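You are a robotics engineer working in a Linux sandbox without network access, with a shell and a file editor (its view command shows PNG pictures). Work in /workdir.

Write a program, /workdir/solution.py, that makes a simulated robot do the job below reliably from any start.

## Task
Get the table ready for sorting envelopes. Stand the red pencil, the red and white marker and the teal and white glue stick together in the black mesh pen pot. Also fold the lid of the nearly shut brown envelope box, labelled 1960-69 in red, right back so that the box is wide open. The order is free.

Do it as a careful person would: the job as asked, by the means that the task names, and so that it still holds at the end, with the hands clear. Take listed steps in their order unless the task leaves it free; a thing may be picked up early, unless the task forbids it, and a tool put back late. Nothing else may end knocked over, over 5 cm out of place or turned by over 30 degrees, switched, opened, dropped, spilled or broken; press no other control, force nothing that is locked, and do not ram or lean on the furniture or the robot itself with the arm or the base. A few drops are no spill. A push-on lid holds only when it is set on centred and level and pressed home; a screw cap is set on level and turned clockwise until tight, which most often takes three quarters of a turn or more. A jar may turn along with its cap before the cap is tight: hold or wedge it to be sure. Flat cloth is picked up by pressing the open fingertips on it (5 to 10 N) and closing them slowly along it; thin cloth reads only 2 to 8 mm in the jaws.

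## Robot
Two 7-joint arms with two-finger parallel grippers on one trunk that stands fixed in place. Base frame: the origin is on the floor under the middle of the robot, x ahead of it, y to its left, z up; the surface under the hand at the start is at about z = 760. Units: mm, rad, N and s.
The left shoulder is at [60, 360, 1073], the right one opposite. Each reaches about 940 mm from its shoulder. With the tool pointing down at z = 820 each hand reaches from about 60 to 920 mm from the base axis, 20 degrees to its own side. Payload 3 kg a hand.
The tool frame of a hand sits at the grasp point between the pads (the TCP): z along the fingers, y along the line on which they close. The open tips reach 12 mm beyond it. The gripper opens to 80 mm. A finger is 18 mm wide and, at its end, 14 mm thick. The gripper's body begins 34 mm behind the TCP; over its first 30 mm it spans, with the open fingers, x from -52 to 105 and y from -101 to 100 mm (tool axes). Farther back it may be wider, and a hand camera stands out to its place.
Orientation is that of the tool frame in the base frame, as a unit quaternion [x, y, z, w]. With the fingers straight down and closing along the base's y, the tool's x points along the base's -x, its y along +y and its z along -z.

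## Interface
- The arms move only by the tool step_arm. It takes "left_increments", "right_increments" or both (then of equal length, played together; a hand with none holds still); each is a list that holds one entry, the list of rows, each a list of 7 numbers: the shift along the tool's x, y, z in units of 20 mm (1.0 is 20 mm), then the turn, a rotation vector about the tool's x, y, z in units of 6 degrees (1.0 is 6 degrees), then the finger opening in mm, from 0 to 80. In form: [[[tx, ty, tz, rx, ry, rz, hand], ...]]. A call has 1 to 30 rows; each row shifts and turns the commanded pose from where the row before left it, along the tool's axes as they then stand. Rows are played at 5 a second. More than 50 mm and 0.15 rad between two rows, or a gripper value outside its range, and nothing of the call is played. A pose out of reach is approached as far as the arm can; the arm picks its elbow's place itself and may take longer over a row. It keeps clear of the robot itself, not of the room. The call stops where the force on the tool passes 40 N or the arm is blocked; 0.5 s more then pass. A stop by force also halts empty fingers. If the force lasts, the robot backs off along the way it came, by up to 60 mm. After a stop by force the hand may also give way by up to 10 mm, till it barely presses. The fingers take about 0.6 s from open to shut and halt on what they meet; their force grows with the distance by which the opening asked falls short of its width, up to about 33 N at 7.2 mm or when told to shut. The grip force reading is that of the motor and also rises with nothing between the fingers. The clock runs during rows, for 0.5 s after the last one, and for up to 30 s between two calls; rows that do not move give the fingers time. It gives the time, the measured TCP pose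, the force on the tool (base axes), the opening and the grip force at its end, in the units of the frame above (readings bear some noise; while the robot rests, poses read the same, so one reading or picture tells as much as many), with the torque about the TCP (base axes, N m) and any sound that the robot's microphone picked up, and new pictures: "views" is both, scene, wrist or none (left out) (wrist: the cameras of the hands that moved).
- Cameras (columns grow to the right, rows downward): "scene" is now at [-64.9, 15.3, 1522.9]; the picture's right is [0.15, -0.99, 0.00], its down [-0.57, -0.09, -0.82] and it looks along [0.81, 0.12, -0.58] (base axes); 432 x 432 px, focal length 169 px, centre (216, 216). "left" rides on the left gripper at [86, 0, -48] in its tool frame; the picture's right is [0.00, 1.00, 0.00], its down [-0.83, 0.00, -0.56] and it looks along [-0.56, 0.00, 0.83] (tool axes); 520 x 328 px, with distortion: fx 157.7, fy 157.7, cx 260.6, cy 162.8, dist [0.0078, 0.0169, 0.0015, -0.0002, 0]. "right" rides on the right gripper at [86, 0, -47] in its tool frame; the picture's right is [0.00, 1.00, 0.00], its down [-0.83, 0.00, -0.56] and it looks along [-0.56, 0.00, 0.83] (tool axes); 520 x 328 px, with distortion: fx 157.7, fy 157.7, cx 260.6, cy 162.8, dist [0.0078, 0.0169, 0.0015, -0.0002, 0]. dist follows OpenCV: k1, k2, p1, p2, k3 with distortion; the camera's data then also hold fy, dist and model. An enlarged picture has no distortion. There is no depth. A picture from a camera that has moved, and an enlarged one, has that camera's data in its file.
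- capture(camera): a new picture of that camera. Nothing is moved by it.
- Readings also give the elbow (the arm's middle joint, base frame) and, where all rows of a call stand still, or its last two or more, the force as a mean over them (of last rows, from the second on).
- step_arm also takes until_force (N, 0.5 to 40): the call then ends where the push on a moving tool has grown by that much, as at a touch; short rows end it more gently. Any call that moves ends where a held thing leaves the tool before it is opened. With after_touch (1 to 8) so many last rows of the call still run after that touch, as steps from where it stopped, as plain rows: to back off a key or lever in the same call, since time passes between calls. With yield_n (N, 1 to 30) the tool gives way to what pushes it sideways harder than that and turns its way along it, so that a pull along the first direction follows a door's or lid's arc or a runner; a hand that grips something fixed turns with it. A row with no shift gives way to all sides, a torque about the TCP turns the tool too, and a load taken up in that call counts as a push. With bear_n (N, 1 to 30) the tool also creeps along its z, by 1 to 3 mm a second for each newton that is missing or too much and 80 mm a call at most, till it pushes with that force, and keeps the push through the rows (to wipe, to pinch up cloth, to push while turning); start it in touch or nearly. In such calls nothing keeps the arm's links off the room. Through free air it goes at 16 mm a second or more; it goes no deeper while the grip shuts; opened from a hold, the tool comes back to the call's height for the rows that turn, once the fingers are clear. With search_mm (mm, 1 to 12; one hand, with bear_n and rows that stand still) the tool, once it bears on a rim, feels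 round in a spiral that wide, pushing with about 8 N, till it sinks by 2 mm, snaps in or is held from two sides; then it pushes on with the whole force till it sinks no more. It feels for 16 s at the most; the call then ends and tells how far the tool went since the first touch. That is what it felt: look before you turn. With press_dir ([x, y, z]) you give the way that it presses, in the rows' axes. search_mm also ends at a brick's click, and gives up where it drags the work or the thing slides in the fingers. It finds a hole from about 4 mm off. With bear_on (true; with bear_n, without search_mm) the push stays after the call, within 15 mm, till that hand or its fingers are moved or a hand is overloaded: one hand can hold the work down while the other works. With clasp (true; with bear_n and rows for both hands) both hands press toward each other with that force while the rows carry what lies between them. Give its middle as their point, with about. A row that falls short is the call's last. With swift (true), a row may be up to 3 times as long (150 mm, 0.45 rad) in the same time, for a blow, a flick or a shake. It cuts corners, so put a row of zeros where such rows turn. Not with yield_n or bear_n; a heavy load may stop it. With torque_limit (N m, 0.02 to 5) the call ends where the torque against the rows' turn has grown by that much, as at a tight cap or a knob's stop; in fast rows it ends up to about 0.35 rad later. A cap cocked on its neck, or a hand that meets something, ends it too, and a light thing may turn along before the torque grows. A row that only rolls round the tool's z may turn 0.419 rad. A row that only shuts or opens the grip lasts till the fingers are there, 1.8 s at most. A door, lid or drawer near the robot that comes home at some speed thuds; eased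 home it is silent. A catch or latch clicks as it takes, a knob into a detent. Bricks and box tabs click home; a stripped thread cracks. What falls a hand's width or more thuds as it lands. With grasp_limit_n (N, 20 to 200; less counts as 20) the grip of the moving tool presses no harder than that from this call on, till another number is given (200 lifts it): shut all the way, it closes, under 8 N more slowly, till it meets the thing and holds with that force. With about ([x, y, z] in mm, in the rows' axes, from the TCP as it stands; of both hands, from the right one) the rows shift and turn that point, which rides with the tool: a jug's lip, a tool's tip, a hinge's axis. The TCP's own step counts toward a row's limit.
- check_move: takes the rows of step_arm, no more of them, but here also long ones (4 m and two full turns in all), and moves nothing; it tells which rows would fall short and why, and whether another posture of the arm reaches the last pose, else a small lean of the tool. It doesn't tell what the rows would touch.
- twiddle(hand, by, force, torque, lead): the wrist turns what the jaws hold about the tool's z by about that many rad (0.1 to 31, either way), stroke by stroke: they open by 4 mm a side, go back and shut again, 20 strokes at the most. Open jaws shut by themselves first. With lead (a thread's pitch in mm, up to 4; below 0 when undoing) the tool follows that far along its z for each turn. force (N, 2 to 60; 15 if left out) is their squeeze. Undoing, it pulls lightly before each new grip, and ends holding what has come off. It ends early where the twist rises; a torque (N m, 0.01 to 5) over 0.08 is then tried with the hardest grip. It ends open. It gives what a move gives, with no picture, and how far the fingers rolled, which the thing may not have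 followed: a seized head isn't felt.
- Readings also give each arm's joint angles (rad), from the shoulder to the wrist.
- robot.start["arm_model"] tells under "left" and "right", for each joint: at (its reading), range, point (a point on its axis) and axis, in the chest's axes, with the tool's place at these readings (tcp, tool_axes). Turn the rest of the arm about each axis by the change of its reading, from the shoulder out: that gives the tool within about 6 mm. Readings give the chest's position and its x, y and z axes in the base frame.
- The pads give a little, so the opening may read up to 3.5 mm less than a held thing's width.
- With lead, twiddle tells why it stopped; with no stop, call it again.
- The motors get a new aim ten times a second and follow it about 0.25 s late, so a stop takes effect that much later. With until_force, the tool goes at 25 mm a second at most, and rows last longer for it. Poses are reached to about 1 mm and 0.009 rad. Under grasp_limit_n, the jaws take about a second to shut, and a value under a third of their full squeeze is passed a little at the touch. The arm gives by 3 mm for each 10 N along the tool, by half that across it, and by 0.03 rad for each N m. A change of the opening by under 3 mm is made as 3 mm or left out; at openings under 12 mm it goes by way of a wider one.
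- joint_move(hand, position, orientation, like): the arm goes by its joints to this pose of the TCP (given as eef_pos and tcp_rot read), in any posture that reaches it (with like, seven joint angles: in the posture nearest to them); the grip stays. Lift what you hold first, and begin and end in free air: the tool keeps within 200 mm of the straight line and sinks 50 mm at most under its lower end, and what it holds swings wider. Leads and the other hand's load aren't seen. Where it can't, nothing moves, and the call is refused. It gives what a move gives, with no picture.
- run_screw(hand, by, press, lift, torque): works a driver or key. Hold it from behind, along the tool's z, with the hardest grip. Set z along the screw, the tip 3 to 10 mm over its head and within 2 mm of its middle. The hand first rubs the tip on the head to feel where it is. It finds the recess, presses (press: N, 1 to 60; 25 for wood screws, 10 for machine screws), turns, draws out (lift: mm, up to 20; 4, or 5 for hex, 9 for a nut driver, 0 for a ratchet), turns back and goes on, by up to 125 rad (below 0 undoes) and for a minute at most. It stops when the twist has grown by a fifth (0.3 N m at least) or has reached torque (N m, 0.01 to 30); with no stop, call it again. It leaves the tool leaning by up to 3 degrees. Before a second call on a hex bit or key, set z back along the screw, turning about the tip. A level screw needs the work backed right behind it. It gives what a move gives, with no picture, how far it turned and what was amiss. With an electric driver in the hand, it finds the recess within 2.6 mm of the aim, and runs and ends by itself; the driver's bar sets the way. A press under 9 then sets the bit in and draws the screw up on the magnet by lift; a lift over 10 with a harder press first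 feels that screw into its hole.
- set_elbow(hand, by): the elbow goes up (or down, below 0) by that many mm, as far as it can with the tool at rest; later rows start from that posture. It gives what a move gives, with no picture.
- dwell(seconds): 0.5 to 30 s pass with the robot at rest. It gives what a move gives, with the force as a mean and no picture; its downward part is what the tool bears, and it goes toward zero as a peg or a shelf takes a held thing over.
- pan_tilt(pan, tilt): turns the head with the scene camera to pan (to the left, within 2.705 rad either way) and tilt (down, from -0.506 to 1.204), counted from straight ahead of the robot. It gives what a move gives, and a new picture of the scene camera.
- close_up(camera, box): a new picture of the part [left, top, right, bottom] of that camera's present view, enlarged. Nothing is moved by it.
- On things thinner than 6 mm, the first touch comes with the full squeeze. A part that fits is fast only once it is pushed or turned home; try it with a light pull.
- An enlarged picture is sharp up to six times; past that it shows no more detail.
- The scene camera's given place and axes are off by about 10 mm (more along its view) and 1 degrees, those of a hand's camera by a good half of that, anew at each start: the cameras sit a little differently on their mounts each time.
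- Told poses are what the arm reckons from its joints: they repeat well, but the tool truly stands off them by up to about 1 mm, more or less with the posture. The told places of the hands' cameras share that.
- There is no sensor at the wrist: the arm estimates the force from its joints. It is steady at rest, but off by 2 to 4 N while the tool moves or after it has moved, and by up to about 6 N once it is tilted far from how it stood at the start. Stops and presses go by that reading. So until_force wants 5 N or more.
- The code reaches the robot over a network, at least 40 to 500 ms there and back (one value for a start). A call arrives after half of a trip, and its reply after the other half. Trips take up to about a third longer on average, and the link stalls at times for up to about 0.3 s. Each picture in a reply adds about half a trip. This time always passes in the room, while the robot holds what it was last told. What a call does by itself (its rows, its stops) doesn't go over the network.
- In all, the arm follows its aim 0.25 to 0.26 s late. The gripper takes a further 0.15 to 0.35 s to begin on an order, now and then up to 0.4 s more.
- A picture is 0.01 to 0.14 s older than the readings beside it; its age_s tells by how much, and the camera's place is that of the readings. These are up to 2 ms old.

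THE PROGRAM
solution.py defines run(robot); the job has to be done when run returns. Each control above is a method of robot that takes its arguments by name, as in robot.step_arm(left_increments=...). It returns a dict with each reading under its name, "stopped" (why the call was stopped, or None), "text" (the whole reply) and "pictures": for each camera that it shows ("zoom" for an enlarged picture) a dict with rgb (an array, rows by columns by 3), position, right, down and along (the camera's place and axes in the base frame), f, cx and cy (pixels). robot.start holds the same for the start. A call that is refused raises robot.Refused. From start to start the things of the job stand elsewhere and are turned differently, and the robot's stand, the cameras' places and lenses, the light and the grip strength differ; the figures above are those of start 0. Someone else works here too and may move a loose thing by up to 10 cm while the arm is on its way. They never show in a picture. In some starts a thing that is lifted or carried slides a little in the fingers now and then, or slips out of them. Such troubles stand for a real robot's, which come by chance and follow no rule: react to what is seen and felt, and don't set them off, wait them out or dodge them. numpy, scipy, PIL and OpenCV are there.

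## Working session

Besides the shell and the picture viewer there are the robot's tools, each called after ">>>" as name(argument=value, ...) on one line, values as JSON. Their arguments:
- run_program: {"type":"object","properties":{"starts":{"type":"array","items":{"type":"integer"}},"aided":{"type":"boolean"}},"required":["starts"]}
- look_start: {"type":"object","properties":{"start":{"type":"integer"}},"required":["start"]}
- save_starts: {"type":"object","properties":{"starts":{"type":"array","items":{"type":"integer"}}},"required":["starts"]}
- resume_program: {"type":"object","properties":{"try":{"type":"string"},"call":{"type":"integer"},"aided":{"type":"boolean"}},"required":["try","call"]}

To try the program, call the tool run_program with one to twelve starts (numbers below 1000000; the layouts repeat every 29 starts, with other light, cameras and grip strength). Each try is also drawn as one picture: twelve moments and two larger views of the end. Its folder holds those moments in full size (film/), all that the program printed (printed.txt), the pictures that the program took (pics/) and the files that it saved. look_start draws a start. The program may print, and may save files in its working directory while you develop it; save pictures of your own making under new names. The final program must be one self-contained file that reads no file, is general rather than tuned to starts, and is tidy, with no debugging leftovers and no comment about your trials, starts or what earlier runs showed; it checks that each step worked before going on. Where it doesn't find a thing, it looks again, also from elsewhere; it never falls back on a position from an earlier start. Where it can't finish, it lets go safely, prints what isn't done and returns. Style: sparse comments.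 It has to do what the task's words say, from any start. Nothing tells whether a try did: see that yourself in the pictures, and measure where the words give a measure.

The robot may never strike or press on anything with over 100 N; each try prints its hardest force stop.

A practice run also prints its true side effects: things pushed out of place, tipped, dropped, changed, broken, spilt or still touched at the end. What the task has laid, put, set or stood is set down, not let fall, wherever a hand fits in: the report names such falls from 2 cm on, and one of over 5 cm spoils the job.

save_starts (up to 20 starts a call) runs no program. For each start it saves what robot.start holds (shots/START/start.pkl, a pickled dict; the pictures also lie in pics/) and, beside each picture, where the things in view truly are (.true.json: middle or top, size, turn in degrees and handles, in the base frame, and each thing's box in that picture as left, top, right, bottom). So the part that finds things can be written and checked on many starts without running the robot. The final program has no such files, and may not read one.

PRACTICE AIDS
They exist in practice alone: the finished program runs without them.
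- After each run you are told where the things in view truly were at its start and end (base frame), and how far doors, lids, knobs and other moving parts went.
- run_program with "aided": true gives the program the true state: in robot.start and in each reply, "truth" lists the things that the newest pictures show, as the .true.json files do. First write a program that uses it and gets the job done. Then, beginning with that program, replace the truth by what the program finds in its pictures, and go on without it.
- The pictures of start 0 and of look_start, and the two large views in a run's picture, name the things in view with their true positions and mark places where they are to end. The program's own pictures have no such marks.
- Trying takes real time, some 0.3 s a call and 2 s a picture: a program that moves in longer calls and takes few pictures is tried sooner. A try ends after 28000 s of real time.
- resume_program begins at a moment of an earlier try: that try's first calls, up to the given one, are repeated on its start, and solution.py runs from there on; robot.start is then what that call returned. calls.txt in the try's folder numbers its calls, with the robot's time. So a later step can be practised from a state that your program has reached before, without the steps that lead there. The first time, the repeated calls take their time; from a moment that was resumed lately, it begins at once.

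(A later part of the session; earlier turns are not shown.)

```bash
cd /workdir && cat src/b_things.py src/c_view.py src/dev.py src/z_dev.py
```

```text
# ---------------------------------------------------------------- things

@dataclass(frozen=True)
class Kind:
    """A rod-shaped thing. Its tinted parts and its outline of (place, radius) count from its cap or point."""
    name: str
    length: float
    radius: float
    inset: float
    tint: int
    tinted: tuple
    outline: tuple


RED, TEAL, LIGHT = range(3)
GLUE = Kind("glue stick", 97, 12.4, 12, TEAL, ((0, 39),), ((0, 11.5), (2, 12.4), (39, 12.4), (41, 12)))
MARKER = Kind("marker", 135, 9, 20, RED, ((0, 46), (127, 135)), ((0, 8), (3, 9.2), (46, 9.2), (49, 8.3)))
PENCIL = Kind("pencil", 175, 3.8, 26, RED, ((15.5, 152), (166, 175)), ((0, 0.4), (15.5, 3.8)))
KINDS = (GLUE, MARKER, PENCIL)

POT_RADIUS, POT_INSIDE, POT_FLOOR, POT_RIM = 40.0, 36.0, TABLE + 4, TABLE + 98
LID_WIDTH, SKIRT_OUT, SKIRT_DEPTH, HINGE_Z, LID_AT_REST = 181.0, 189.0, 62.0, TABLE + 123, 18.2


@dataclass
class Rod:
    head: np.ndarray
    tail: np.ndarray

    @property
    def middle(self):
        return (self.head + self.tail) / 2

    @property
    def axis(self):
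        return unit(self.tail - self.head)

    @property
    def standing(self):
        return abs(self.axis[2]) > 0.7

    def moved(self, pos, rot):
        return Rod(pos + rot @ self.head, pos + rot @ self.tail)

    def seen_from(self, pos, rot):
        return Rod(rot.T @ (self.head - pos), rot.T @ (self.tail - pos))

    def apart(self, other):
        return max(norm(self.head - other.head), norm(self.tail - other.tail))

    def distance(self, points):
        along = np.clip((points - self.head) @ self.axis, 0, norm(self.tail - self.head))
        return norm(points - self.head - along[..., None] * self.axis)


@dataclass
class Box:
    """The envelope box: the near end of its hinge, the hinge's heading and the lid's angle."""
    x: float
    y: float
    yaw: float
    angle: float

    def place(self, local):
        return np.array([self.x, self.y, 0]) + np.asarray(local, float) @ turn(Z, self.yaw).T

    def on_lid(self, back, out, up, angle=None):
        """A point that lies back along the hinge, out from it, and up from the lid's top."""
        a = np.radians(self.angle if angle is None else angle)
        return self.place([back, up * np.sin(a) - out * np.cos(a), HINGE_Z + out * np.sin(a) + up * np.cos(a)])


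def hand_outline(opening):
    """Points on the hand, its camera and the wrist, in the tool frame."""
    def grid(xs, ys, zs):
        return np.stack(np.meshgrid(xs, ys, zs), -1).reshape(-1, 3)

    across, ring = np.linspace(-101, 101, 13), heading(np.arange(16) * np.pi / 8)
    tips, roots = opening / 2 + 14, opening / 2 + 26
    return np.vstack([
        grid([-9, 9], [-tips, tips, -opening / 2, opening / 2], [12, -6]), grid([-10, 10], [-roots, roots], [-28]),
        grid([-20, 0, 20], across, [-34]), grid([-30, 30], across, [-65, -100]),
        grid([-52], [-17, 0, 17], [-45, -68, -90]), grid([72, 88, 105], [-16, 16], [-33, -68]), [[52, 0, -75]],
        90 * ring - 118 * Z, 60 * ring - 170 * Z])


def column_distance(points, centre, radius, top):
    return np.hypot(np.maximum(norm(points[..., :2] - centre[:2]) - radius, 0), np.maximum(points[..., 2] - top, 0))


# ---------------------------------------------------------------- cameras

class View:
    """A picture with its camera; the error is a shift and a turn along the camera's own axes."""

    def __init__(self, picture, error=np.zeros(6)):
        axes = frame(picture["along"], np.asarray(picture["right"], float))
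        self.centre = picture["position"] + axes @ error[:3]
        self.axes = axes @ Rotation.from_rotvec(error[3:]).as_matrix()
        self.f, self.middle = picture["f"], np.array([picture["cx"], picture["cy"]])
        self.rgb = picture["rgb"]
        if picture.get("dist") is not None:
            lens = np.array([[self.f, 0, self.middle[0]], [0, picture["fy"], self.middle[1]], [0, 0, 1]])
            plain = lens.copy()
            plain[1, 1] = self.f
            self.rgb = cv2.undistort(self.rgb, lens, np.asarray(picture["dist"], float), None, plain)
        self.size = np.array(self.rgb.shape[1::-1])

    @cached_property
    def tints(self):
        """How red and how teal each pixel is, from 0 to 1, and the logarithm of how light."""
        r, g, b = cv2.split(cv2.GaussianBlur(self.rgb.astype(np.float32), (0, 0), 0.6))
        red = (r - np.maximum(g, b) - 0.8 * np.maximum(g - b, 0)) / (r + 20)
        teal = (np.minimum(g, b) - r - 0.8 * np.abs(g - b)) / (g + 20)
        light = np.log(np.minimum(np.minimum(r, g), b) + 15)
        return cv2.merge([np.clip((red - 0.17) / 0.25, 0, 1), np.clip((teal - 0.1) / 0.22, 0, 1), light])

    def project(self, points):
        local = (points - self.centre) @ self.axes
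        depth = local[..., 2:]
        return np.where(depth > 5, self.f * local[..., :2] / np.maximum(depth, 5) + self.middle, -1e4)

    def rays(self, pixels):
        flat = (np.asarray(pixels, float) - self.middle) / self.f
        return unit(np.concatenate([flat, np.ones_like(flat[..., :1])], -1) @ self.axes.T)

    def on_level(self, pixels, z):
        rays = self.rays(pixels)
        return self.centre + rays * (z - self.centre[2]) / np.minimum(rays[..., 2:], -1e-3)

    def sees(self, points):
        pixels = self.project(points)
        return ((pixels > 2) & (pixels < self.size - 2)).all(-1)

    def sample(self, image, points):
        """The image's values where the points show; nan where they don't."""
        pixels = (self.project(points) - 0.5).astype(np.float32).reshape(-1, 2)
        rows = -(-len(pixels) // 1024)
        pixels = np.resize(pixels, (rows, 1024, 2))
        values = cv2.remap(image, pixels, None, cv2.INTER_LINEAR, borderValue=(np.nan,) * 4)
        return values.reshape(rows * 1024, -1)[:points[..., 0].size].reshape(points.shape[:-1] + image.shape[2:])


class Cameras:
    def __init__(self, robot, state, arms):
        self.robot, self.state = robot, state
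        self.mounts = {}
        for arm in arms:
            view = View(robot.start["pictures"][arm.name])
            self.mounts[arm.name] = (view, arm.rot.T @ (view.centre - arm.pos), arm.rot.T @ view.axes)

    def tool_for(self, arm, eye, rot):
        """The tool's place that brings the hand's camera to the eye point."""
        return eye - rot @ self.mounts[arm.name][1]

    def wide(self, arm):
        return View(self.robot.capture(camera=arm.name)["pictures"][arm.name], arm.camera_error)

    def close(self, arm, points):
        """A picture by the hand's camera, enlarged around the points."""
        view, shift, axes = self.mounts[arm.name]
        view.centre, view.axes = arm.pos + arm.rot @ shift, arm.rot @ axes
        pixels = np.clip(view.project(points), 0, view.size)
        low, high = pixels.min(0) - 12, pixels.max(0) + 12
        half = view.size * np.clip(((high - low) / view.size).max(), 0.2, 1) / 2
        middle = np.clip((low + high) / 2, half, view.size - half)
        reply = self.robot.close_up(camera=arm.name, box=[*(middle - half).tolist(), *(middle + half).tolist()])
        return View(reply["pictures"]["zoom"], arm.camera_error)

    def head(self, points, zoom):
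        """A picture by the head's camera, pieced together from enlarged parts that cover the points."""
        aim = points.mean(0) - [-60, 0, 1510]
        reply = self.robot.pan_tilt(pan=float(np.arctan2(aim[1], aim[0])), tilt=float(np.arctan2(-aim[2], norm(aim[:2]))))
        self.state.update(reply)
        view = View(reply["pictures"]["scene"])
        pixels = np.clip(view.project(points), 0, view.size)
        side = view.size[0] * min(1, view.f / zoom)
        low = np.minimum(pixels.min(0), view.size - side)
        span = np.maximum(pixels.max(0) - low, side)
        scale = zoom / view.f
        whole = np.zeros((*np.round(span * scale).astype(int)[::-1], 3), np.uint8)
        middle = (view.middle - low) * scale
        corners = [np.linspace(0, s - side, int(np.ceil((s - 3) / (side - 2)))) for s in span]
        for left in low[0] + corners[0]:
            for top in low[1] + corners[1]:
                part = self.robot.close_up(camera="scene", box=[float(v) for v in (left, top, left + side, top + side)])
                part = View(part["pictures"]["zoom"])
                k = zoom / part.f
                warp = np.column_stack([k * np.eye(2), middle - 0.5 - k * (part.middle - 0.5)])
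                cv2.warpAffine(part.rgb, warp, whole.shape[1::-1], whole, borderMode=cv2.BORDER_TRANSPARENT)
        view.rgb, view.f, view.middle, view.size = whole, zoom, middle, np.array(whole.shape[1::-1])
        return view

import pickle as _pk
from PIL import Image as _Im
class Dev:
    """development wrapper: logs calls and saves pictures with their data"""
    def __init__(s,robot):
        s._r=robot; s.start=robot.start; s.Refused=robot.Refused; s.n=0; s.truth={}; s.state={}; s.tag=''; s.arms={}; s.log=[]
        s._note(robot.start,'start',{})
    def _note(s,r,name,kw):
        for t in r.get('truth',[]) or []:
            s.truth[t['name']]=t
        s.state.update({k:v for k,v in r.items() if k not in('pictures','text','truth')})
        s.log.append((s.n,name,{k:v for k,v in kw.items() if 'increments' not in k},dict(s.state),r.get('truth'),r.get('stopped'),s.tag))
        for c,p in (r.get('pictures') or {}).items():
            d=dict(p); d['state']=dict(s.state); d['truth']=r.get('truth'); d['cam']=kw.get('camera',c); d['box']=kw.get('box')
            ok,buf=cv2.imencode('.png',p['rgb'][...,::-1]); d['rgb']=None; d['png']=buf.tobytes()
            d['err']={k:v.camera_error.copy() for k,v in getattr(s,'arms',{}).items()}
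            _pk.dump(d,open(f"p{s.n:03d}_{d['cam']}{'_z' if c=='zoom' else ''}_{s.tag}.pkl",'wb'))
        if r.get('stopped') and 'as much as was asked' not in r['stopped']: print(f'   [{s.n}] {name} stopped:',r['stopped'])
        for k in r:
            if ('sound' in k or 'heard' in k) and r[k]: print(f'   [{s.n}] {k}',r[k])
    def __getattr__(s,name):
        f=getattr(s._r,name)
        def call(**kw):
            s.n+=1
            try: r=f(**kw)
            except s.Refused as e:
                print(f'   [{s.n}] {name} refused:',e); raise
            s._note(r,name,kw)
            if name=='check_move' and 'every row is in reach' not in r['text']: print(f'   [{s.n}] check:',r['text'][:300].replace('\n',' / '))
            return r
        return call

import functools as _ft, time as _time
def _trace(cls,names):
    for n in names:
        def mk(f,n):
            @_ft.wraps(f)
            def g(self,*a,**k):
                old=DEV.tag; DEV.tag=n.replace('_','')+''.join('-'+x.name.split()[0] for x in a if isinstance(x,Kind))
                if n in ('set_down','recover'): print(f"[{DEV.n} t={DEV.state['time_s']}] {DEV.tag}")
                try:
                    r=f(self,*a,**k)
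                    if n=='plan_grasp': print(f'[{DEV.n}]',a[0].name[:4],r.arm.name[0],r.pos[:2].round(),round(np.degrees(np.arccos(min(1,-r.rot[2,2])))),'' if r.direct else 'relay')
                    return r
                finally: DEV.tag=old
            return g
        setattr(cls,n,mk(getattr(cls,n),n))
_trace(Job,['calibrate','survey','search','inspect_pot','plan_grasp','look_again','check_hold','insert','follow_pot','set_down','stand','measure_box','fold_lid','check_lid','recover'])
def run(robot):
    global DEV
    np.set_printoptions(precision=2,suppress=True)
    DEV=Dev(robot)
    job=Job(DEV); DEV.arms={a.name:a for a in job.arms}
    t=_time.time()
    try: job.run()
    finally: _pk.dump(DEV.log,open('log.pk','wb'))
    print('real',round(_time.time()-t),'cpu',round(_time.process_time()))
```

```bash
cd /workdir && cat src/e_job.py
```

```text
# ---------------------------------------------------------------- the job

WORK_AREA = np.array([[x, y, z] for x in (190, 740) for y in (-640, 600) for z in (TABLE, TABLE + 140)])


@dataclass
class Grasp:
    arm: Arm
    pos: np.ndarray
    rot: np.ndarray
    direct: bool


def around(points, margin):
    points = np.atleast_2d(points)
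    return np.vstack([points + margin * step for step in (X, -X, Y, -Y)])


def hang(held):
    """The held rod's far end in the tool frame, and the tilt of the tool that stands it upright."""
    foot, top = sorted((held.head, held.tail), key=norm, reverse=True)
    return foot, np.arctan2(foot[0] - top[0], foot[2] - top[2])


class Job:
    def __init__(self, robot):
        self.state = dict(robot.start)
        self.left, self.right = self.arms = [Arm(robot, self.state, name) for name in ("left", "right")]
        self.cameras = Cameras(robot, self.state, self.arms)
        self.pot = self.box = self.pot_view = None
        self.rods, self.inside, self.held = {}, set(), {}
        self.lid_open = False

    # -- finding things

    def calibrate(self, arm):
        self.make_way(arm)
        views = []
        for x, y, z, yaw, tilt in ((470, 250, 1070, 180, 0), (500, 380, 1060, 115, 10), (520, 60, 1070, 245, 10),
                                   (610, 220, 1060, 180, 35), (560, 200, 1090, 90, 35), (470, 200, 1060, 215, -22)):
            pose = np.array([x, y * arm.side, z], float), slanted(np.radians(yaw * arm.side), np.radians(tilt), True)
            if views:
                arm.move([pose])
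            else:
                arm.travel(*pose)
            views.append(self.cameras.wide(arm))
        arm.camera_error = camera_error(views)

    def make_way(self, arm=None):
        for other in self.arms:
            if other is not arm:
                other.park()

    def survey(self):
        """Looks over the table with the head, both arms out of the way."""
        self.make_way()
        view = self.cameras.head(WORK_AREA, 560)
        self.box = find_box(view, self.box) or self.box
        self.note(view, np.array([470.0, -20.0, TABLE]), (290, 630))

    def note(self, view, centre, span):
        pot = find_pot(view, centre, span)
        if pot is not None and (self.pot is None or norm(pot - self.pot) > 30):
            self.pot, self.pot_view = pot, None
        for kind in KINDS:
            if kind not in self.inside:
                rod = find_rod(view, kind, centre, span)
                if rod:
                    self.rods[kind] = rod

    def hover(self, eye):
        """Brings a hand's camera to the eye point, looking straight down."""
        options = []
        for arm in self.arms:
            rots = [slanted(a, np.radians(34), True) for a in np.radians(np.arange(0, 360, 30))]
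            poses = [(self.cameras.tool_for(arm, eye, rot), rot) for rot in rots]
            q, room = arm.postures(poses)
            cost = 0.06 * np.abs(q - arm.joints).sum(1) - np.minimum(room, 0.5) + 9 * (room < 0.1)
            options.append((cost.min(), arm, poses[cost.argmin()]))
        _, arm, pose = min(options, key=lambda option: option[0])
        self.make_way(arm)
        arm.travel(*pose, height=pose[0][2])
        return arm

    def search(self, found):
        """Looks with the head, then from above with the hands, till the test is met."""
        if found():
            return
        self.survey()
        for y in (-200, 150, -480, 430):
            if found():
                return
            spot = np.array([440.0, y, TABLE])
            arm = self.hover(spot + 390 * Z)
            self.note(self.cameras.close(arm, around(spot, 260)), spot, (290, 290))
        if not found():
            raise Trouble("not found on the table")

    def inspect_pot(self):
        """Looks into the pot from above: its exact place and what stands in it."""
        for _ in range(4):
            self.search(lambda: self.pot is not None)
            arm = self.hover(at_height(self.pot, TABLE + 400))
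            view = self.cameras.close(arm, around(at_height(self.pot, POT_RIM), 85))
            expected, self.pot = self.pot, find_pot(view, self.pot, (45, 45))
            if self.pot is None:
                self.pot = find_pot(self.cameras.close(arm, around(expected, 230)), expected, (150, 150))
            elif norm(self.pot - expected) < 25:
                self.pot_view, self.inside = view, pot_contents(view, self.pot)
                self.rods = {kind: rod for kind, rod in self.rods.items() if kind not in self.inside}
                return
        raise Trouble("the pen pot was not found")

    # -- planning

    def clearance(self, poses, opening, without=()):
        """The hand's least distance from what stands on the table, for each pose."""
        outline = hand_outline(opening)
        points = np.array([pos + outline @ rot.T for pos, rot in poses])
        gaps = [np.full(points.shape[:2], 100.0)]
        if self.pot is not None:
            gaps.append(column_distance(points, self.pot, POT_RADIUS, POT_RIM + 3))
            for kind in self.inside - {GLUE}:
                gaps.append(column_distance(points, self.pot, POT_RADIUS + kind.length - 130, TABLE + kind.length))
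        for kind, rod in self.rods.items():
            if kind not in without:
                gaps.append(rod.distance(points) - kind.radius)
        if self.box and self.box not in without:
            local = (points - [self.box.x, self.box.y, 0]) @ turn(Z, self.box.yaw)
            above = np.maximum(points[..., 2] - HINGE_Z - SKIRT_DEPTH, 0)
            beside = np.maximum(-SKIRT_OUT - 12 - local[..., 1], 0)
            gaps.append(np.hypot(above, np.minimum(np.hypot(np.maximum(-9 - local[..., 0], 0), beside),
                                                   np.maximum(24 - local[..., 0], 0))))
        return np.min(gaps, 0).min(1)

    def rate(self, arm, poses, opening, without=()):
        """How well each pose suits the arm; below 0 where it does not."""
        room = arm.postures(poses)[1]
        clear = self.clearance(poses, opening, without)
        return np.where((room > 0.15) & (clear > 5), np.minimum(room, 0.6) + np.minimum(clear, 25) / 20, -9)

    def plan_grasp(self, kind, prefer=None):
        """A grasp from which the rod can go into the pot, or else one to bring it to a better place."""
        rod, options = self.rods[kind], []
        if rod.standing:
            top = at_height(rod.middle, TABLE + kind.length - 5)
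            options += [(top, slanted(a, 0, False), 0, 0) for a in np.radians(np.arange(0, 360, 15))]
        else:
            for top, down in ((rod.tail, -rod.axis), (rod.head, rod.axis)):
                azimuth = np.arctan2(down[1], down[0])
                for tilt in np.radians([44, 35, 26, 0]):
                    z = TABLE + 12 * np.cos(tilt) + 9 * np.sin(tilt)
                    rot = slanted(azimuth, tilt, True)
                    if tilt:
                        options.append((at_height(top + kind.inset * down, z), rot, np.pi / 2 - tilt, 1.5 * tilt))
                    for share in (0.12, 0.3, 0.5, 0.7, 0.88):
                        options.append((at_height(top + share * kind.length * down, z), rot, None,
                                        -abs(share - 0.5) - tilt))
        best = (0, None)
        for arm in self.arms:
            rating = self.rate(arm, [option[:2] for option in options], 2 * kind.radius + 26, [kind])
            over_pot = at_height(self.pot, POT_FLOOR + kind.length - kind.inset)
            at_pot = {None: -1}
            for (pos, rot, upright, merit), score in zip(options, rating):
                if upright not in at_pot:
                    rots = [slanted(a, upright, False) for a in np.radians(np.arange(0, 360, 30))]
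                    at_pot[upright] = arm.postures([(over_pot, r) for r in rots])[1].max()
                direct = at_pot[upright] > 0.3
                if score > 0:
                    score += 5 + merit + direct * (10 + min(at_pot[upright], 0.6))
                    if prefer and prefer.arm is arm:
                        score += 0.5 - 0.3 * norm(rotvec(prefer.rot.T @ rot))
                    if score > best[0]:
                        best = (score, Grasp(arm, pos, rot, direct))
        if best[1] is None:
            raise Trouble(f"no way to grasp the {kind.name}")
        return best[1]

    # -- handling the rods

    def look_again(self, arm, kind, span):
        """Looks for the rod near its place and tells by how much that has changed."""
        before = self.rods.pop(kind)
        rod = find_rod(self.cameras.close(arm, around([before.head, before.tail], span + 15)), kind,
                       before.middle, (span, span))
        if rod is None:
            rod = find_rod(self.cameras.wide(arm), kind, before.middle, (140, 140))
        if rod is None:
            raise Trouble(f"the {kind.name} is not where it was")
        self.rods[kind] = rod
        return rod.apart(before)

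    def pick(self, kind):
        grasp = None
        for _ in range(6):
            grasp = self.plan_grasp(kind, grasp)
            arm = grasp.arm
            self.make_way(arm)
            arm.grip(2 * kind.radius + 26 + 25 * self.rods[kind].standing)
            above = at_height(grasp.pos, max(grasp.pos[2] + 60, POT_RIM + 35))
            if norm(arm.pos - above) < 130 and norm(rotvec(arm.rot.T @ grasp.rot)) < 0.6:
                arm.move([(at_height(arm.pos, above[2]), arm.rot), (above, grasp.rot)])
            else:
                arm.travel(above, grasp.rot)
            if self.look_again(arm, kind, 45) < 3:
                if self.close_on(kind, grasp):
                    return grasp
                arm.rise(above[2])
        raise Trouble(f"the {kind.name} could not be grasped")

    def close_on(self, kind, grasp):
        """Lowers the open fingers round the rod, looking on the way, and shuts them if it is still there."""
        arm, standing = grasp.arm, self.rods[kind].standing
        if arm.feel(grasp.pos + 26 * Z, grasp.rot, 8) or self.look_again(arm, kind, 25) > 6:
            return False
        touched = arm.feel(grasp.pos, grasp.rot, 6)
        if touched and (standing or arm.pos[2] > grasp.pos[2] + 4):
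            return False
        if self.look_again(arm, kind, 25) > 6:
            return False
        if not standing:
            arm.move([(at_height(grasp.pos, max(arm.pos[2] + 0.2, grasp.pos[2])), grasp.rot)])
        opening = arm.opening
        arm.grip(0)
        if not self.grips(arm, kind):
            arm.grip(opening)
            return False
        held = self.rods.pop(kind).seen_from(arm.pos, arm.rot)
        held.head[1] = held.tail[1] = 0
        self.held[arm] = (kind, held)
        return True

    @staticmethod
    def grips(arm, kind):
        return 2 * kind.radius - 4.5 < arm.gap < 2 * kind.radius + 4

    def check_hold(self, arm, look=True):
        """Makes sure that the rod is still in the fingers, and sees how it sits in them."""
        kind, held = self.held[arm]
        if arm.gap < 1.5 or (kind is not PENCIL and arm.gap < kind.radius):
            del self.held[arm]
            raise Trouble(f"the {kind.name} slipped out of the fingers")
        if look:
            rod = held.moved(arm.pos, arm.rot)
            view = self.cameras.close(arm, np.vstack([around([rod.head, rod.tail], 22), arm.pos]))
            held = find_held(view, kind, held, arm.pos, arm.rot)
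            self.held[arm] = (kind, held)
        return held

    def carry(self, arm, pos, rot, then=()):
        """Takes the held rod over everything on the table to a pose, from which the arm can go on as given."""
        held = self.held[arm][1]
        q = arm.postures(list(then[-1:]) or [(pos, rot)])[0]
        q = arm.chain.inverse(pos, rot, q, 20)[0][0]
        top = POT_RIM + 25 + max([0] + [kind.length - 95 for kind in self.inside])
        ends = np.array([held.head, held.tail, 15 * Z])
        way = [(arm.pos, arm.rot)] + arm.route(pos, rot, q)
        way = [(at_height(p, max(p[2], top - (ends @ r.T)[:, 2].min())), r) for p, r in way] + [(pos, rot)]
        arm.move(way[:1], mm=25)
        self.check_hold(arm, look=False)
        if arm.reaches(way[1:] + list(then)):
            arm.move(way[1:], mm=30, rad=0.1)
        else:
            arm.rise(SAFE_Z + 50)
            arm.swing(at_height(pos, SAFE_Z + 50), rot, q)
            arm.move([(pos, rot)], mm=30)
        self.check_hold(arm, look=False)

    def free_spots(self, kind):
        """Places in the pot, counted from its middle, with the most room first."""
        spots = np.array([r * heading(a) for r in (0, 8, 14, 18, 22, 25) for a in np.radians(np.arange(0, 360, 10))])
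        room = np.minimum(room_in_pot(self.pot_view, self.pot, spots), POT_INSIDE + 1 - norm(spots)) - kind.radius
        room = np.minimum(room, 6.5) + 0.2 * room + 0.15 * norm(spots) if kind is not PENCIL else room
        return spots[np.argsort(-room)]

    def insert(self, arm, kind):
        """Stands the held rod on the floor of the pot and lets go."""
        spots = self.free_spots(kind)
        for _ in range(3):
            spot = spots[0]
            foot, upright = hang(self.check_hold(arm))
            azimuths = np.radians(np.arange(0, 360, 15))
            poses = []
            for a in azimuths:
                # A short rod goes in aslant, so that the fingers fit in the mouth of the pot.
                lean = np.radians(7) if kind is GLUE and abs(upright) < 0.35 else 0
                place = 17 * heading(a) if lean and not self.inside else spot
                rot = slanted(a, upright + lean, False)
                poses.append((at_height(self.pot + place, POT_FLOOR + 25 * (kind is GLUE)) - rot @ foot, rot, place))
            q, room = arm.postures([pose[:2] for pose in poses])
            inside, self.inside = self.inside, set()
            clear = self.clearance([(p + 14 * Z, r) for p, r, _ in poses], arm.gap + 8)
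            self.inside = inside
            best = np.argmax(np.minimum(room, 0.6) + np.minimum(clear, 12) / 10 - 0.04 * np.abs(q - arm.joints).sum(1)
                             - 9 * (room < 0.15))
            if room[best] < 0.15:
                raise Trouble(f"the pen pot is out of the {arm.name} arm's reach")
            if self.lower_into_pot(arm, kind, azimuths[best], poses[best][2], lean):
                return
            spots = spots[norm(spots - spot) > 12]
        raise Trouble(f"the {kind.name} would not go into the pot")

    def lower_into_pot(self, arm, kind, azimuth, spot, lean):
        top = POT_RIM + 22 + max([0] + [other.length - 95 for other in self.inside])

        def pose(z, peek=False):
            foot, upright = hang(self.held[arm][1])
            rot = slanted(azimuth, min(upright + lean, np.radians(22)) if peek else upright + lean, False)
            return at_height(self.pot + spot, z) - rot @ foot, rot

        self.carry(arm, *pose(top, True), then=[pose(top), pose(POT_FLOOR)])
        for _ in range(4):
            before = pose(top, True)[0]
            self.follow_pot(arm)
            self.check_hold(arm)
            if norm(pose(top, True)[0] - before) < 8:
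                break
            arm.move([pose(top, True)], mm=20)
        arm.move([pose(top)], mm=15, rad=0.08)
        planned = self.held[arm][1]
        if self.check_hold(arm).apart(planned) > 2:
            arm.move([pose(top)], mm=15, rad=0.08)
        arm.feel(*pose(POT_FLOOR - 8))
        if arm.gap < 1.5:
            self.check_hold(arm, look=False)
        rod = self.held[arm][1].moved(arm.pos, arm.rot)
        foot = min(rod.head, rod.tail, key=lambda end: end[2])
        if foot[2] > POT_FLOOR + 19:
            arm.move([(arm.pos + (top - foot[2]) * Z, arm.rot)], mm=20)
            return False
        if kind is not GLUE and norm(spot) > 5:
            tip = turn(np.cross(Z, spot), np.arctan2(max(POT_INSIDE - 3 - kind.radius - norm(spot), 0), 94))
            arm.move([(foot + 1.5 * Z + tip @ (arm.pos - foot), tip @ arm.rot)], mm=4, rad=0.03)
        self.let_go(arm, 6 if kind is GLUE else 12)
        return True

    def follow_pot(self, arm):
        pot = find_pot(self.cameras.close(arm, around([self.pot, at_height(self.pot, POT_RIM)], 62)), self.pot, (20, 20))
        if pot is None:
            pot = find_pot(self.cameras.wide(arm), self.pot, (130, 130))
        if pot is None:
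            self.pot = self.pot_view = None
            raise Trouble("the pen pot is not where it was")
        if self.pot_view:
            self.pot_view.centre = self.pot_view.centre + pot - self.pot
        self.pot = pot

    def let_go(self, arm, by):
        arm.grip(arm.gap + by)
        self.held.pop(arm, None)
        arm.move([(arm.pos - 32 * arm.rot[:, 2] + 8 * Z, arm.rot)], mm=10)
        arm.rise(TABLE + 240)

    def set_down(self, arm):
        """Puts the held rod on a free part of the table that both arms reach, upright or flat as suits the grip."""
        kind = self.held[arm][0]
        held = self.check_hold(arm)
        foot, upright = hang(held)
        standing = kind is GLUE and abs(upright) < 0.6
        tilt = upright if standing else np.clip(abs(upright) - np.pi / 2, -np.radians(44), np.radians(44))
        tilt *= 1 if standing else np.sign(upright)
        rots = [slanted(a, tilt, False) for a in np.radians(np.arange(0, 360, 30))]
        far = self.box.x - 130 if self.box else 480
        spots = np.array([[x, y, TABLE] for x in np.linspace(far - 140, far, 3) for y in np.arange(-180, 181, 45)])
        outline = hand_outline(arm.gap + 20)
        poses = []
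        for rot in rots:
            rod = held.moved(np.zeros(3), rot)
            drop = min(min(rod.head[2], rod.tail[2]) - kind.radius * (not standing), (outline @ rot.T)[:, 2].min())
            poses += [(at_height(spot - rod.middle, TABLE - drop), rot) for spot in spots]
        others = [rod.distance(spots) for rod in self.rods.values()] + [np.full(len(spots), 150.0)]
        if self.pot is not None:
            others.append(norm(spots - self.pot) - POT_RADIUS)
        free = np.tile(np.min(others, 0) / 60 - np.abs(spots[:, 1]) / 400, len(rots))
        rating = self.rate(arm, poses, arm.gap + 20) + free
        pos, rot = poses[rating.argmax()]
        self.carry(arm, pos + 40 * Z, rot, then=[(pos, rot)])
        arm.feel(pos - 6 * Z, rot)
        self.check_hold(arm, look=False)
        self.rods[kind] = held.moved(arm.pos, arm.rot)
        self.let_go(arm, 20)

    def stand(self, kind):
        for _ in range(4):
            if self.pot_view is None:
                self.inspect_pot()
            if kind in self.inside:
                return
            self.search(lambda: kind in self.rods)
            grasp = self.pick(kind)
            grasp.arm.move([(grasp.arm.pos + 30 * Z, grasp.arm.rot)], mm=10)
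            if grasp.direct:
                self.insert(grasp.arm, kind)
                self.pot_view = None
            else:
                self.set_down(grasp.arm)
        raise Trouble(f"the {kind.name} is not in the pot")

    # -- the lid

    def measure_box(self):
        """Looks at the box's front from near by with the right hand."""
        for _ in range(3):
            self.search(lambda: self.box is not None)
            before, arm = self.box, self.right
            rot = slanted(before.yaw, 0, False)
            self.make_way(arm)
            arm.travel(self.cameras.tool_for(arm, before.place([-190, -110, TABLE + 340]), rot), rot)
            corners = np.array([before.place([x, y, z]) for x in (-30, 150) for y in (-260, 70)
                                for z in (TABLE, HINGE_Z + 70)])
            self.box = fit_box(self.cameras.close(arm, corners), before)
            if self.box and np.hypot(self.box.x - before.x, self.box.y - before.y) < 45:
                return
        raise Trouble("the envelope box was not found")

    def lifter(self, angle, camera_up):
        """The pose in which the slanted fingers of the right hand bear the near corner of the lid's skirt."""
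        tilt = np.radians(np.interp(angle, [18, 110], [40, 60]))
        rot = slanted(self.box.yaw + np.pi / 2, tilt, camera_up)
        edge = self.box.on_lid(-3, SKIRT_OUT, -SKIRT_DEPTH, angle)
        return edge + rot @ [-9 if camera_up else 9, 0, 7], rot

    def catcher(self, angle):
        """The pose in which the slanted fingers of the left hand bear the outer edge of the lid's top."""
        rot = slanted(self.box.yaw - np.pi / 2, np.pi / 4, True)
        if angle < 135:
            return self.box.on_lid(50, LID_WIDTH - 18, 2, angle) - rot @ [9, 0, 12], rot
        return self.box.on_lid(50, LID_WIDTH, 2, angle) + rot @ [-9, 0, 6], rot

    def fold_lid(self):
        """The right hand lifts the lid over its balance; the left one catches it and eases it down."""
        self.measure_box()
        box, left, right = self.box, self.left, self.right
        if box.angle < 165:
            start = min(box.angle, 95) - 1.5
            camera_up = self.clearance([self.lifter(start, False)], 0, [box])[0] < 8
            pos, rot = self.lifter(start, camera_up)
            right.grip(0)
            right.travel(pos - 32 * rot[:, 2] + 25 * Z, rot, SAFE_Z + 70 * (start > 40))
            if right.feel(pos - 28 * rot[:, 2], rot, 8) or right.feel(pos, rot, 8):
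                raise Trouble("the fingers did not get under the lid")
            right.move([self.lifter(a, camera_up) for a in np.linspace(start, 88, 24)], mm=12)

            pos, rot = self.catcher(113)
            aside = box.place(Y) - box.place(0 * Y)
            left.grip(0)
            left.travel(pos + 90 * aside + 30 * Z, rot)
            left.move([(pos, rot)], mm=20)
            right.move([self.lifter(a, camera_up) for a in np.linspace(88, 106, 10)], mm=6)
            right.move([(right.pos - 90 * aside + 50 * Z, right.rot)], mm=25)
            left.move([self.catcher(a) for a in np.linspace(113, 170.5, 20)], mm=12)
            left.move([(left.pos + 32 * aside, rot)], mm=3)
            left.move([(left.pos + 20 * aside + 100 * Z, rot)], mm=25)
        self.check_lid()
        if not self.lid_open:
            raise Trouble("the lid is not wide open")

    def check_lid(self):
        self.make_way()
        corners = np.array([self.box.place([x, y, z]) for x in (-60, 400) for y in (-250, 250)
                            for z in (TABLE, HINGE_Z + 100)])
        seen = find_box(self.cameras.head(corners, 560), self.box)
        self.lid_open = bool(seen and seen.angle > 165)
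        if seen:
            self.box.angle = seen.angle

    # -- all of it

    def recover(self):
        """Puts down what is held, takes the hands up and forgets what may have moved."""
        for arm in self.arms:
            for step in (self.set_down, self.set_down, self.lower_and_release):
                try:
                    if arm in self.held:
                        step(arm)
                except Trouble as why:
                    print(why)
            arm.play(arm.rows([(arm.pos - 25 * arm.rot[:, 2], arm.rot)], 15, 0.1))
            arm.rise()
        self.rods, self.pot_view = {}, None

    def lower_and_release(self, arm):
        arm.feel(at_height(arm.pos, TABLE), arm.rot)
        self.let_go(arm, 20)

    def attempt(self, step, *args, tries=4):
        for _ in range(tries):
            try:
                return step(*args)
            except Trouble as why:
                print(why)
                self.recover()

    def run(self):
        for arm in self.arms:
            self.attempt(self.calibrate, arm)
        self.attempt(self.survey)
        for _ in range(2):
            self.attempt(self.stand, GLUE)
            if not self.lid_open:
                self.attempt(self.fold_lid, tries=3)
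            self.attempt(self.stand, MARKER)
            self.attempt(self.stand, PENCIL)
            if self.lid_open and len(self.inside) == len(KINDS):
                break
        self.attempt(self.make_way)
        missing = [f"the {kind.name} is not in the pen pot" for kind in KINDS if kind not in self.inside]
        missing += [] if self.lid_open else ["the lid is not folded back"]
        print("Not done: " + "; ".join(missing) if missing else "Done.")


def run(robot):
    Job(robot).run()
```

```bash
cd /workdir && cat src/v1_calib.py src/v2_rods.py src/v3_pot.py src/v4_box.py
```

```text
# ---------------------------------------------------------------- seeing

def level_grid(centre, span, step, z):
    """Points of a level plane round the centre, by rows of x and columns of y."""
    xs, ys = (c + np.arange(-int(s / step), int(s / step) + 1) * step for c, s in zip(centre, span))
    return np.stack(np.meshgrid(xs, ys, [z], indexing="ij"), -1)[:, :, 0]


def brightness(view):
    return np.log(view.rgb.astype(np.float32).mean(2) + 12)


def landmarks(view):
    """Rays to marked spots of a view, along the camera's own axes, and what the spots look like from above."""
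    grid = level_grid(view.centre, (480, 480), 1.5, TABLE)
    flat = view.sample(brightness(view), grid)
    seen = ndimage.binary_erosion(np.isfinite(flat), iterations=6)
    flat = np.nan_to_num(flat, nan=float(np.nanmedian(flat)))
    flat = np.uint8(128 + 127 * np.tanh(2.5 * (flat - cv2.GaussianBlur(flat, (0, 0), 14))))
    spots, looks = cv2.SIFT_create(2500, contrastThreshold=0.02).detectAndCompute(flat, np.uint8(seen))
    if len(spots) < 2:
        return None
    points = grid[0, 0] + 1.5 * np.array([[spot.pt[1] - 0.25, spot.pt[0] - 0.25, 0] for spot in spots])
    return unit(points - view.centre) @ view.axes, looks


def camera_error(views):
    """How a hand's camera sits off its told place, such that its rays to the same spot meet."""
    marks = [(view, mark) for view in views for mark in [landmarks(view)] if mark]
    pairs = []
    for (a, (rays_a, looks_a)), (b, (rays_b, looks_b)) in combinations(marks, 2):
        pairs += [(a.centre, a.axes, rays_a[m.queryIdx], b.centre, b.axes, rays_b[m.trainIdx])
                  for m, other in cv2.BFMatcher().knnMatch(looks_a, looks_b, k=2) if m.distance < 0.75 * other.distance]
    if len(pairs) < 30:
        raise Trouble("too little to see for setting up the camera")
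    centre_a, axes_a, rays_a, centre_b, axes_b, rays_b = map(np.array, zip(*pairs))

    def misses(error):
        """By what angle each pair of rays misses sideways, and along the base line the table or the floor."""
        spin = Rotation.from_rotvec(error[3:]).as_matrix()
        u, v = np.einsum("nij,nj->ni", axes_a @ spin, rays_a), np.einsum("nij,nj->ni", axes_b @ spin, rays_b)
        a, b = centre_a + axes_a @ error[:3], centre_b + axes_b @ error[:3]
        base = unit(b - a)
        aside = (np.cross(u, v) * base).sum(1) / np.hypot(norm(np.cross(u, base)), norm(np.cross(v, base)))
        along = []
        for z in (TABLE, 0):
            on_a, on_b = u * (z - a[:, 2:]) / u[:, 2:], v * (z - b[:, 2:]) / v[:, 2:]
            way = unit(base * [1, 1, 0])
            along.append(((a + on_a - b - on_b) * way).sum(1) / np.hypot(norm(on_a), norm(on_b)))
        return np.array([aside, *along])

    scale = np.repeat([6.0, 0.012], 3)
    error = np.zeros(6)
    for spread, levels in ((0.012, False), (0.004, False), (0.003, True), (0.0015, True)):
        near = np.abs(misses(error)) < 4 * spread
        near[1:] &= near[0] & levels
        error = least_squares(lambda e: np.append(misses(e)[near] / spread, 0.5 * e / scale), error,
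                              x_scale=scale, loss="cauchy").x
    return error


def is_tinted(kind, along):
    return np.any([(along >= start) & (along <= end) for start, end in kind.tinted], 0)


def rod_scores(view, kind, heads, axes, lowest=0):
    """From 0 to 1, how well the picture shows a rod at each place; only what is above a height counts."""
    along = np.linspace(0, kind.length, 22)[1:-1]
    along = np.append(along, [kind.tinted[0][0] - 5, kind.tinted[0][1] + 6])
    line = heads[:, None] + along[:, None] * axes[:, None]
    side = unit(np.cross(axes, view.centre - heads))[:, None]
    flank = side * (kind.radius + 2.5 + 1.5 * norm(line - view.centre)[..., None] / view.f)
    points = np.stack([line + kind.radius * np.cross(side, axes[:, None]), line + flank, line - flank])
    middle, left, right = view.sample(view.tints, points)
    apart = middle - 0.7 * np.maximum(left, right) - 0.3 * np.minimum(left, right)
    tinted = is_tinted(kind, along)
    pale = np.clip(apart[..., LIGHT] / 0.5, -0.3, 1) - middle[..., kind.tint]
    marks = np.nan_to_num(np.where(tinted, apart[..., kind.tint], pale))
    if kind is PENCIL:
        marks = np.where(tinted, np.fmax(marks, 0.6 * pale), marks)
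    counts = (line[..., 2] > lowest)[:, :-2]
    shares = [(marks[:, :-2] * (counts & part)).sum(1) / np.maximum((counts & part).sum(1), 1)
              for part in (tinted[:-2], ~tinted[:-2])]
    weight = 0.85 if kind is PENCIL else 0.5
    overrun = np.nan_to_num(middle[:, -2:, kind.tint]).mean(1)
    return weight * shares[0] + (1 - weight) * shares[1] - 0.1 * overrun


def draw_rod(kind, rod, eye, rays, soft):
    """How far each ray meets the rod, and how far a tinted part of it, with edges softened over an angle."""
    start, slope = (eye - rod.head) @ rod.axis, rays @ rod.axis
    offset, across = eye - rod.head - start * rod.axis, rays - slope[:, None] * rod.axis
    sine = np.maximum(norm(across), 0.02)
    reach = -(across @ offset) / sine ** 2
    miss, along = norm(offset + reach[:, None] * across), start + reach * slope
    radius = np.interp(along, *np.transpose(kind.outline))
    chord = np.sqrt(np.maximum(radius ** 2 - miss ** 2, 0) + 0.3) * slope / sine
    blur = soft * norm(eye - rod.head - np.clip(along, 0, kind.length)[:, None] * rod.axis)

    def ramp(mm):
        return np.clip(0.5 + 0.5 * mm / blur, 0, 1)

    cover = ramp(radius - miss) * ramp((kind.length / 2 + np.abs(chord) - np.abs(along - kind.length / 2)) * sine)
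    tint = sum((ramp((along - chord - low) * sine) if low > 0 else 1)
               * (ramp((high - along + chord) * sine) if high < kind.length else 1) for low, high in kind.tinted)
    return cover, cover * tint


def fit_rod(view, kind, place, start, doubt=lambda p: ()):
    """The numbers for which place(numbers) is the rod that the picture shows, and what is left unexplained."""
    numbers = np.array(start, float)
    for margin, soft in ((7, 1.5), (3, 0.5)):
        rod = place(numbers)
        distance = norm(rod.middle - view.centre)
        corners = view.project(np.array([end + 25 * way for end in (rod.head, rod.tail) for way in (*np.eye(3), *-np.eye(3))]))
        low, high = np.clip(corners.min(0), 0, view.size - 2), np.clip(corners.max(0), 2, view.size)
        stride = max(1, int(0.6 * soft * view.f / distance))
        pixels = np.mgrid[int(low[0]):int(high[0]):stride, int(low[1]):int(high[1]):stride].reshape(2, -1).T
        rays = view.rays(pixels + 0.5)
        soft = max(soft / distance, 1.3 / view.f)
        near = draw_rod(kind, rod, view.centre, rays, soft + margin / distance)[0] > 0
        rays, seen = rays[near], view.tints[pixels[near, 1], pixels[near, 0]]
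        cover, tint = draw_rod(kind, rod, view.centre, rays, soft)
        if min((cover < 0.1).sum(), (tint > 0.5).sum()) < 8:
            return numbers, np.inf
        ground = np.median(seen[cover < 0.1, LIGHT])
        rise = max(np.percentile(seen[cover - tint >= 0.5 * (cover - tint).max(), LIGHT], 60) - ground, 0.4)
        solid = np.maximum(seen[:, kind.tint], np.clip((seen[:, LIGHT] - ground) / rise * 1.4 - 0.3, 0, 1))

        def misses(p):
            cover, tint = draw_rod(kind, place(p), view.centre, rays, soft)
            return np.concatenate([np.append(0.7 * (cover - solid), tint - seen[:, kind.tint]) * 30 / len(rays) ** 0.5,
                                   doubt(p)])

        fit = least_squares(lambda shift: misses(numbers + shift - 100), np.full(len(numbers), 100.0),
                            diff_step=1e-3, xtol=2e-4, max_nfev=15)
        numbers = numbers + fit.x - 100
    return numbers, fit.cost


def lying(kind, p):
    """A rod flat on the table: its middle, and its heading in degrees."""
    middle, way = np.array([p[0], p[1], TABLE + kind.radius]), heading(np.radians(p[2])) * kind.length / 2
    return Rod(middle - way, middle + way)


def upright(kind, p, sign):
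    """A rod on end, its head up or, with a sign of -1, down."""
    middle, way = np.array([p[0], p[1], TABLE + kind.length / 2]), sign * Z * kind.length / 2
    return Rod(middle + way, middle - way)


def find_rod(view, kind, allowed):
    """The rod of that kind on the table, with its middle at a place that is allowed, or None."""
    rows, columns = np.nonzero(view.tints[..., kind.tint] > 0.4)
    pixels, cap = np.column_stack([columns, rows]) + 0.5, np.mean(kind.tinted[0])

    def seeds(z):
        points = view.on_level(pixels, z)
        points = points[allowed(points, kind.length / 2 - cap + 5)]
        return points[np.unique(np.round(points[:, :2] / 3), axis=0, return_index=True)[1]]

    caps = seeds(TABLE + kind.radius)
    caps = caps[::len(caps) // 700 + 1]
    angles = np.tile(np.arange(0, 360, 5 if kind is PENCIL else 10), len(caps))
    axes = heading(np.radians(angles))
    heads = np.repeat(caps, len(angles) // max(len(caps), 1), 0) - cap * axes
    ways = [(partial(lying, kind), heads, axes, angles[:, None])]
    for sign in (1, -1) if kind is not PENCIL else ():
        heads = seeds(TABLE + kind.length / 2 + sign * (kind.length / 2 - cap)) + sign * cap * Z
        ways.append((partial(upright, kind, sign=sign), heads, np.tile(-sign * Z, (len(heads), 1)), heads[:, :0]))
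    best = (0.5, None)
    for place, heads, axes, more in ways:
        middles = heads + axes * kind.length / 2
        kept = allowed(middles, 0)
        if kept.any():
            scores = rod_scores(view, kind, heads[kept], axes[kept])
            if scores.max() > 0.35:
                start = np.append(middles[kept][scores.argmax(), :2], more[kept][scores.argmax()])
                starts = [start]
                if kind is PENCIL:
                    starts.append(start + [*heading(np.radians(start[2]))[:2] * (2 * cap - kind.length), 180])
                numbers, left = min((fit_rod(view, kind, place, start) for start in starts), key=lambda fit: fit[1])
                rod = place(numbers)
                score = rod_scores(view, kind, rod.head[None], rod.axis[None])[0]
                if DEBUG: print('   ',kind.name,rod.middle.round(1),rod.axis.round(2),'coarse %.2f fine %.2f left %.1f'%(scores.max(),score,left))
                best = max(best, (score, rod), key=lambda pair: pair[0])
    return best[1]
DEBUG=False


def ring_scores(view, centre, span, step, radius, z):
    """For the places of a level grid, how well the picture's edges follow a ring round them."""
    reach = int((radius + 6) / step)
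    grid = level_grid(centre, np.asarray(span) + reach * step, step, z)
    flat = view.sample(brightness(view), grid)
    slope = np.nan_to_num(np.gradient(cv2.GaussianBlur(flat, (0, 0), 0.9 / step), step)).astype(np.float32)
    slope = slope[0] + 1j * slope[1]
    edges = slope ** 2 / (np.abs(slope) ** 2 + 0.02 ** 2) * (ndimage.maximum_filter(np.nan_to_num(flat), int(7 / step)) < 5.1)
    offset = np.mgrid[-reach:reach + 1, -reach:reach + 1] * step
    offset = offset[0] + 1j * offset[1]
    band = np.exp(-0.5 * ((np.abs(offset) - radius) / 1.6) ** 2)
    scores = fftconvolve(edges, band * np.exp(-2j * np.angle(offset)) / band.sum(), "valid").real
    return grid[reach:-reach, reach:-reach], scores


def find_pot(view, centre, span):
    """The middle of the pot's foot, known by its rim and its base ring, or None."""
    step = max(0.7, min(norm(centre - view.centre) / view.f, max(span) / 120))
    grid, rim = ring_scores(view, centre, span, step, 39.3, POT_RIM - 3)
    base = ring_scores(view, centre, span, step, 39.8, TABLE + 11)[1]
    scores = rim + 0.6 * ndimage.maximum_filter(base, int(2 / step) * 2 + 1) + 0.2 * base
    best = np.unravel_index(scores.argmax(), scores.shape)
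    if DEBUG:
        far = norm(grid - grid[best]) > 25
        global INFO; INFO = rim[best], base[best], scores[best], scores[far].max() if far.any() else 0
    return at_height(grid[best], TABLE) if scores[best] > 0.25 else None


def warmth(view):
    """Red less blue: high on brown card, low on the table, the label and the envelopes."""
    return cv2.GaussianBlur(view.rgb[..., 0].astype(np.float32) - view.rgb[..., 2], (0, 0), 0.7)


def front_marks(width):
    """Pairs of points, a warm one and a cold one, across the edges of the box's front and of its label."""
    edges = (((-3, 0), (-167, 0), (0, 1), 14), ((2, 8), (2, 100), (-1, 0), 8), ((-172, 8), (-172, 60), (1, 0), 3),
             ((-31, 17), (-130, 17), (0, -1), 8), ((-31, 51), (-130, 51), (0, 1), 8), ((-26, 21), (-26, 47), (1, 0), 4),
             ((-135, 21), (-135, 47), (-1, 0), 4), ((-51, 21), (-51, 47), (-1, 0), 2))
    pairs = np.hstack([np.linspace(start, end, count) + width * np.multiply.outer([1, -1], way)[:, None]
                       for start, end, way, count in edges])
    return np.insert(pairs + [0, TABLE], 0, 1.5, -1)


def lid_angle(view, box):
    """The lid's angle: at rest while card covers the envelopes, else that of its edge against the dark."""
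    warm = warmth(view)
    card = np.nanmedian(view.sample(warm, box.place([[1.5, y, TABLE + 62] for y in range(-160, -10, 5)])))
    top = view.sample(warm, box.place([[x, y, HINGE_Z] for x in range(25, 90, 8) for y in range(-165, -75, 8)]))
    if not (top < 0.5 * card).mean() > 0.5:
        return LID_AT_REST
    angles = np.arange(60, 200, 2.0)
    pairs = np.array([[[box.on_lid(0, out, up, angle) for out in range(15, 115, 5)] for up in (-7, 7)] for angle in angles])
    inner, outer = view.sample(warm, pairs).transpose(1, 0, 2)
    return angles[np.nan_to_num(np.tanh((inner - outer) / (0.5 * card))).mean(1).argmax()]


def find_box(view, near=None):
    """The box with the label and the nearly shut lid or, near where it was, with its lid at any angle; or None."""
    warm = warmth(view)

    def best_of(middle, span, step, yaws, width):
        marks, skirt = front_marks(width), [[0, y, HINGE_Z + 14] for y in range(-160, -100, 10)]
        places = level_grid(middle, span, step, 0).reshape(-1, 1, 3)
        best = (-1, None)
        for yaw in yaws:
            warmer, colder = view.sample(warm, places + (marks @ turn(Z, yaw).T)[:, None])
            scores = np.nan_to_num(np.tanh((warmer - colder) / 18)).mean(1)
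            if near is None:
                shut = np.nan_to_num(view.sample(warm, places + skirt @ turn(Z, yaw).T)).mean(1)
                scores *= np.clip(shut / np.maximum(np.nan_to_num(warmer[:, :14]).mean(1), 10), 0.4, 1)
            if scores.max() > best[0]:
                best = (scores.max(), Box(*places[scores.argmax(), 0, :2], yaw, LID_AT_REST))
        return best

    middle, span = ((near.x, near.y), (60, 60)) if near else ((680, 100), (180, 320))
    score, box = best_of(middle, span, 4, np.radians([-12, -6, 0, 6, 12]), 5)
    for step, width in ((1.5, 3), (0.5, 1.5)):
        box = best_of((box.x, box.y), (4 * step, 4 * step), step, box.yaw + np.radians(np.arange(-3, 4) * step * 0.7), width)[1]
    if DEBUG: global INFO; INFO = score
    if score < 0.5:
        return None
    box.angle = lid_angle(view, box)
    return box
```

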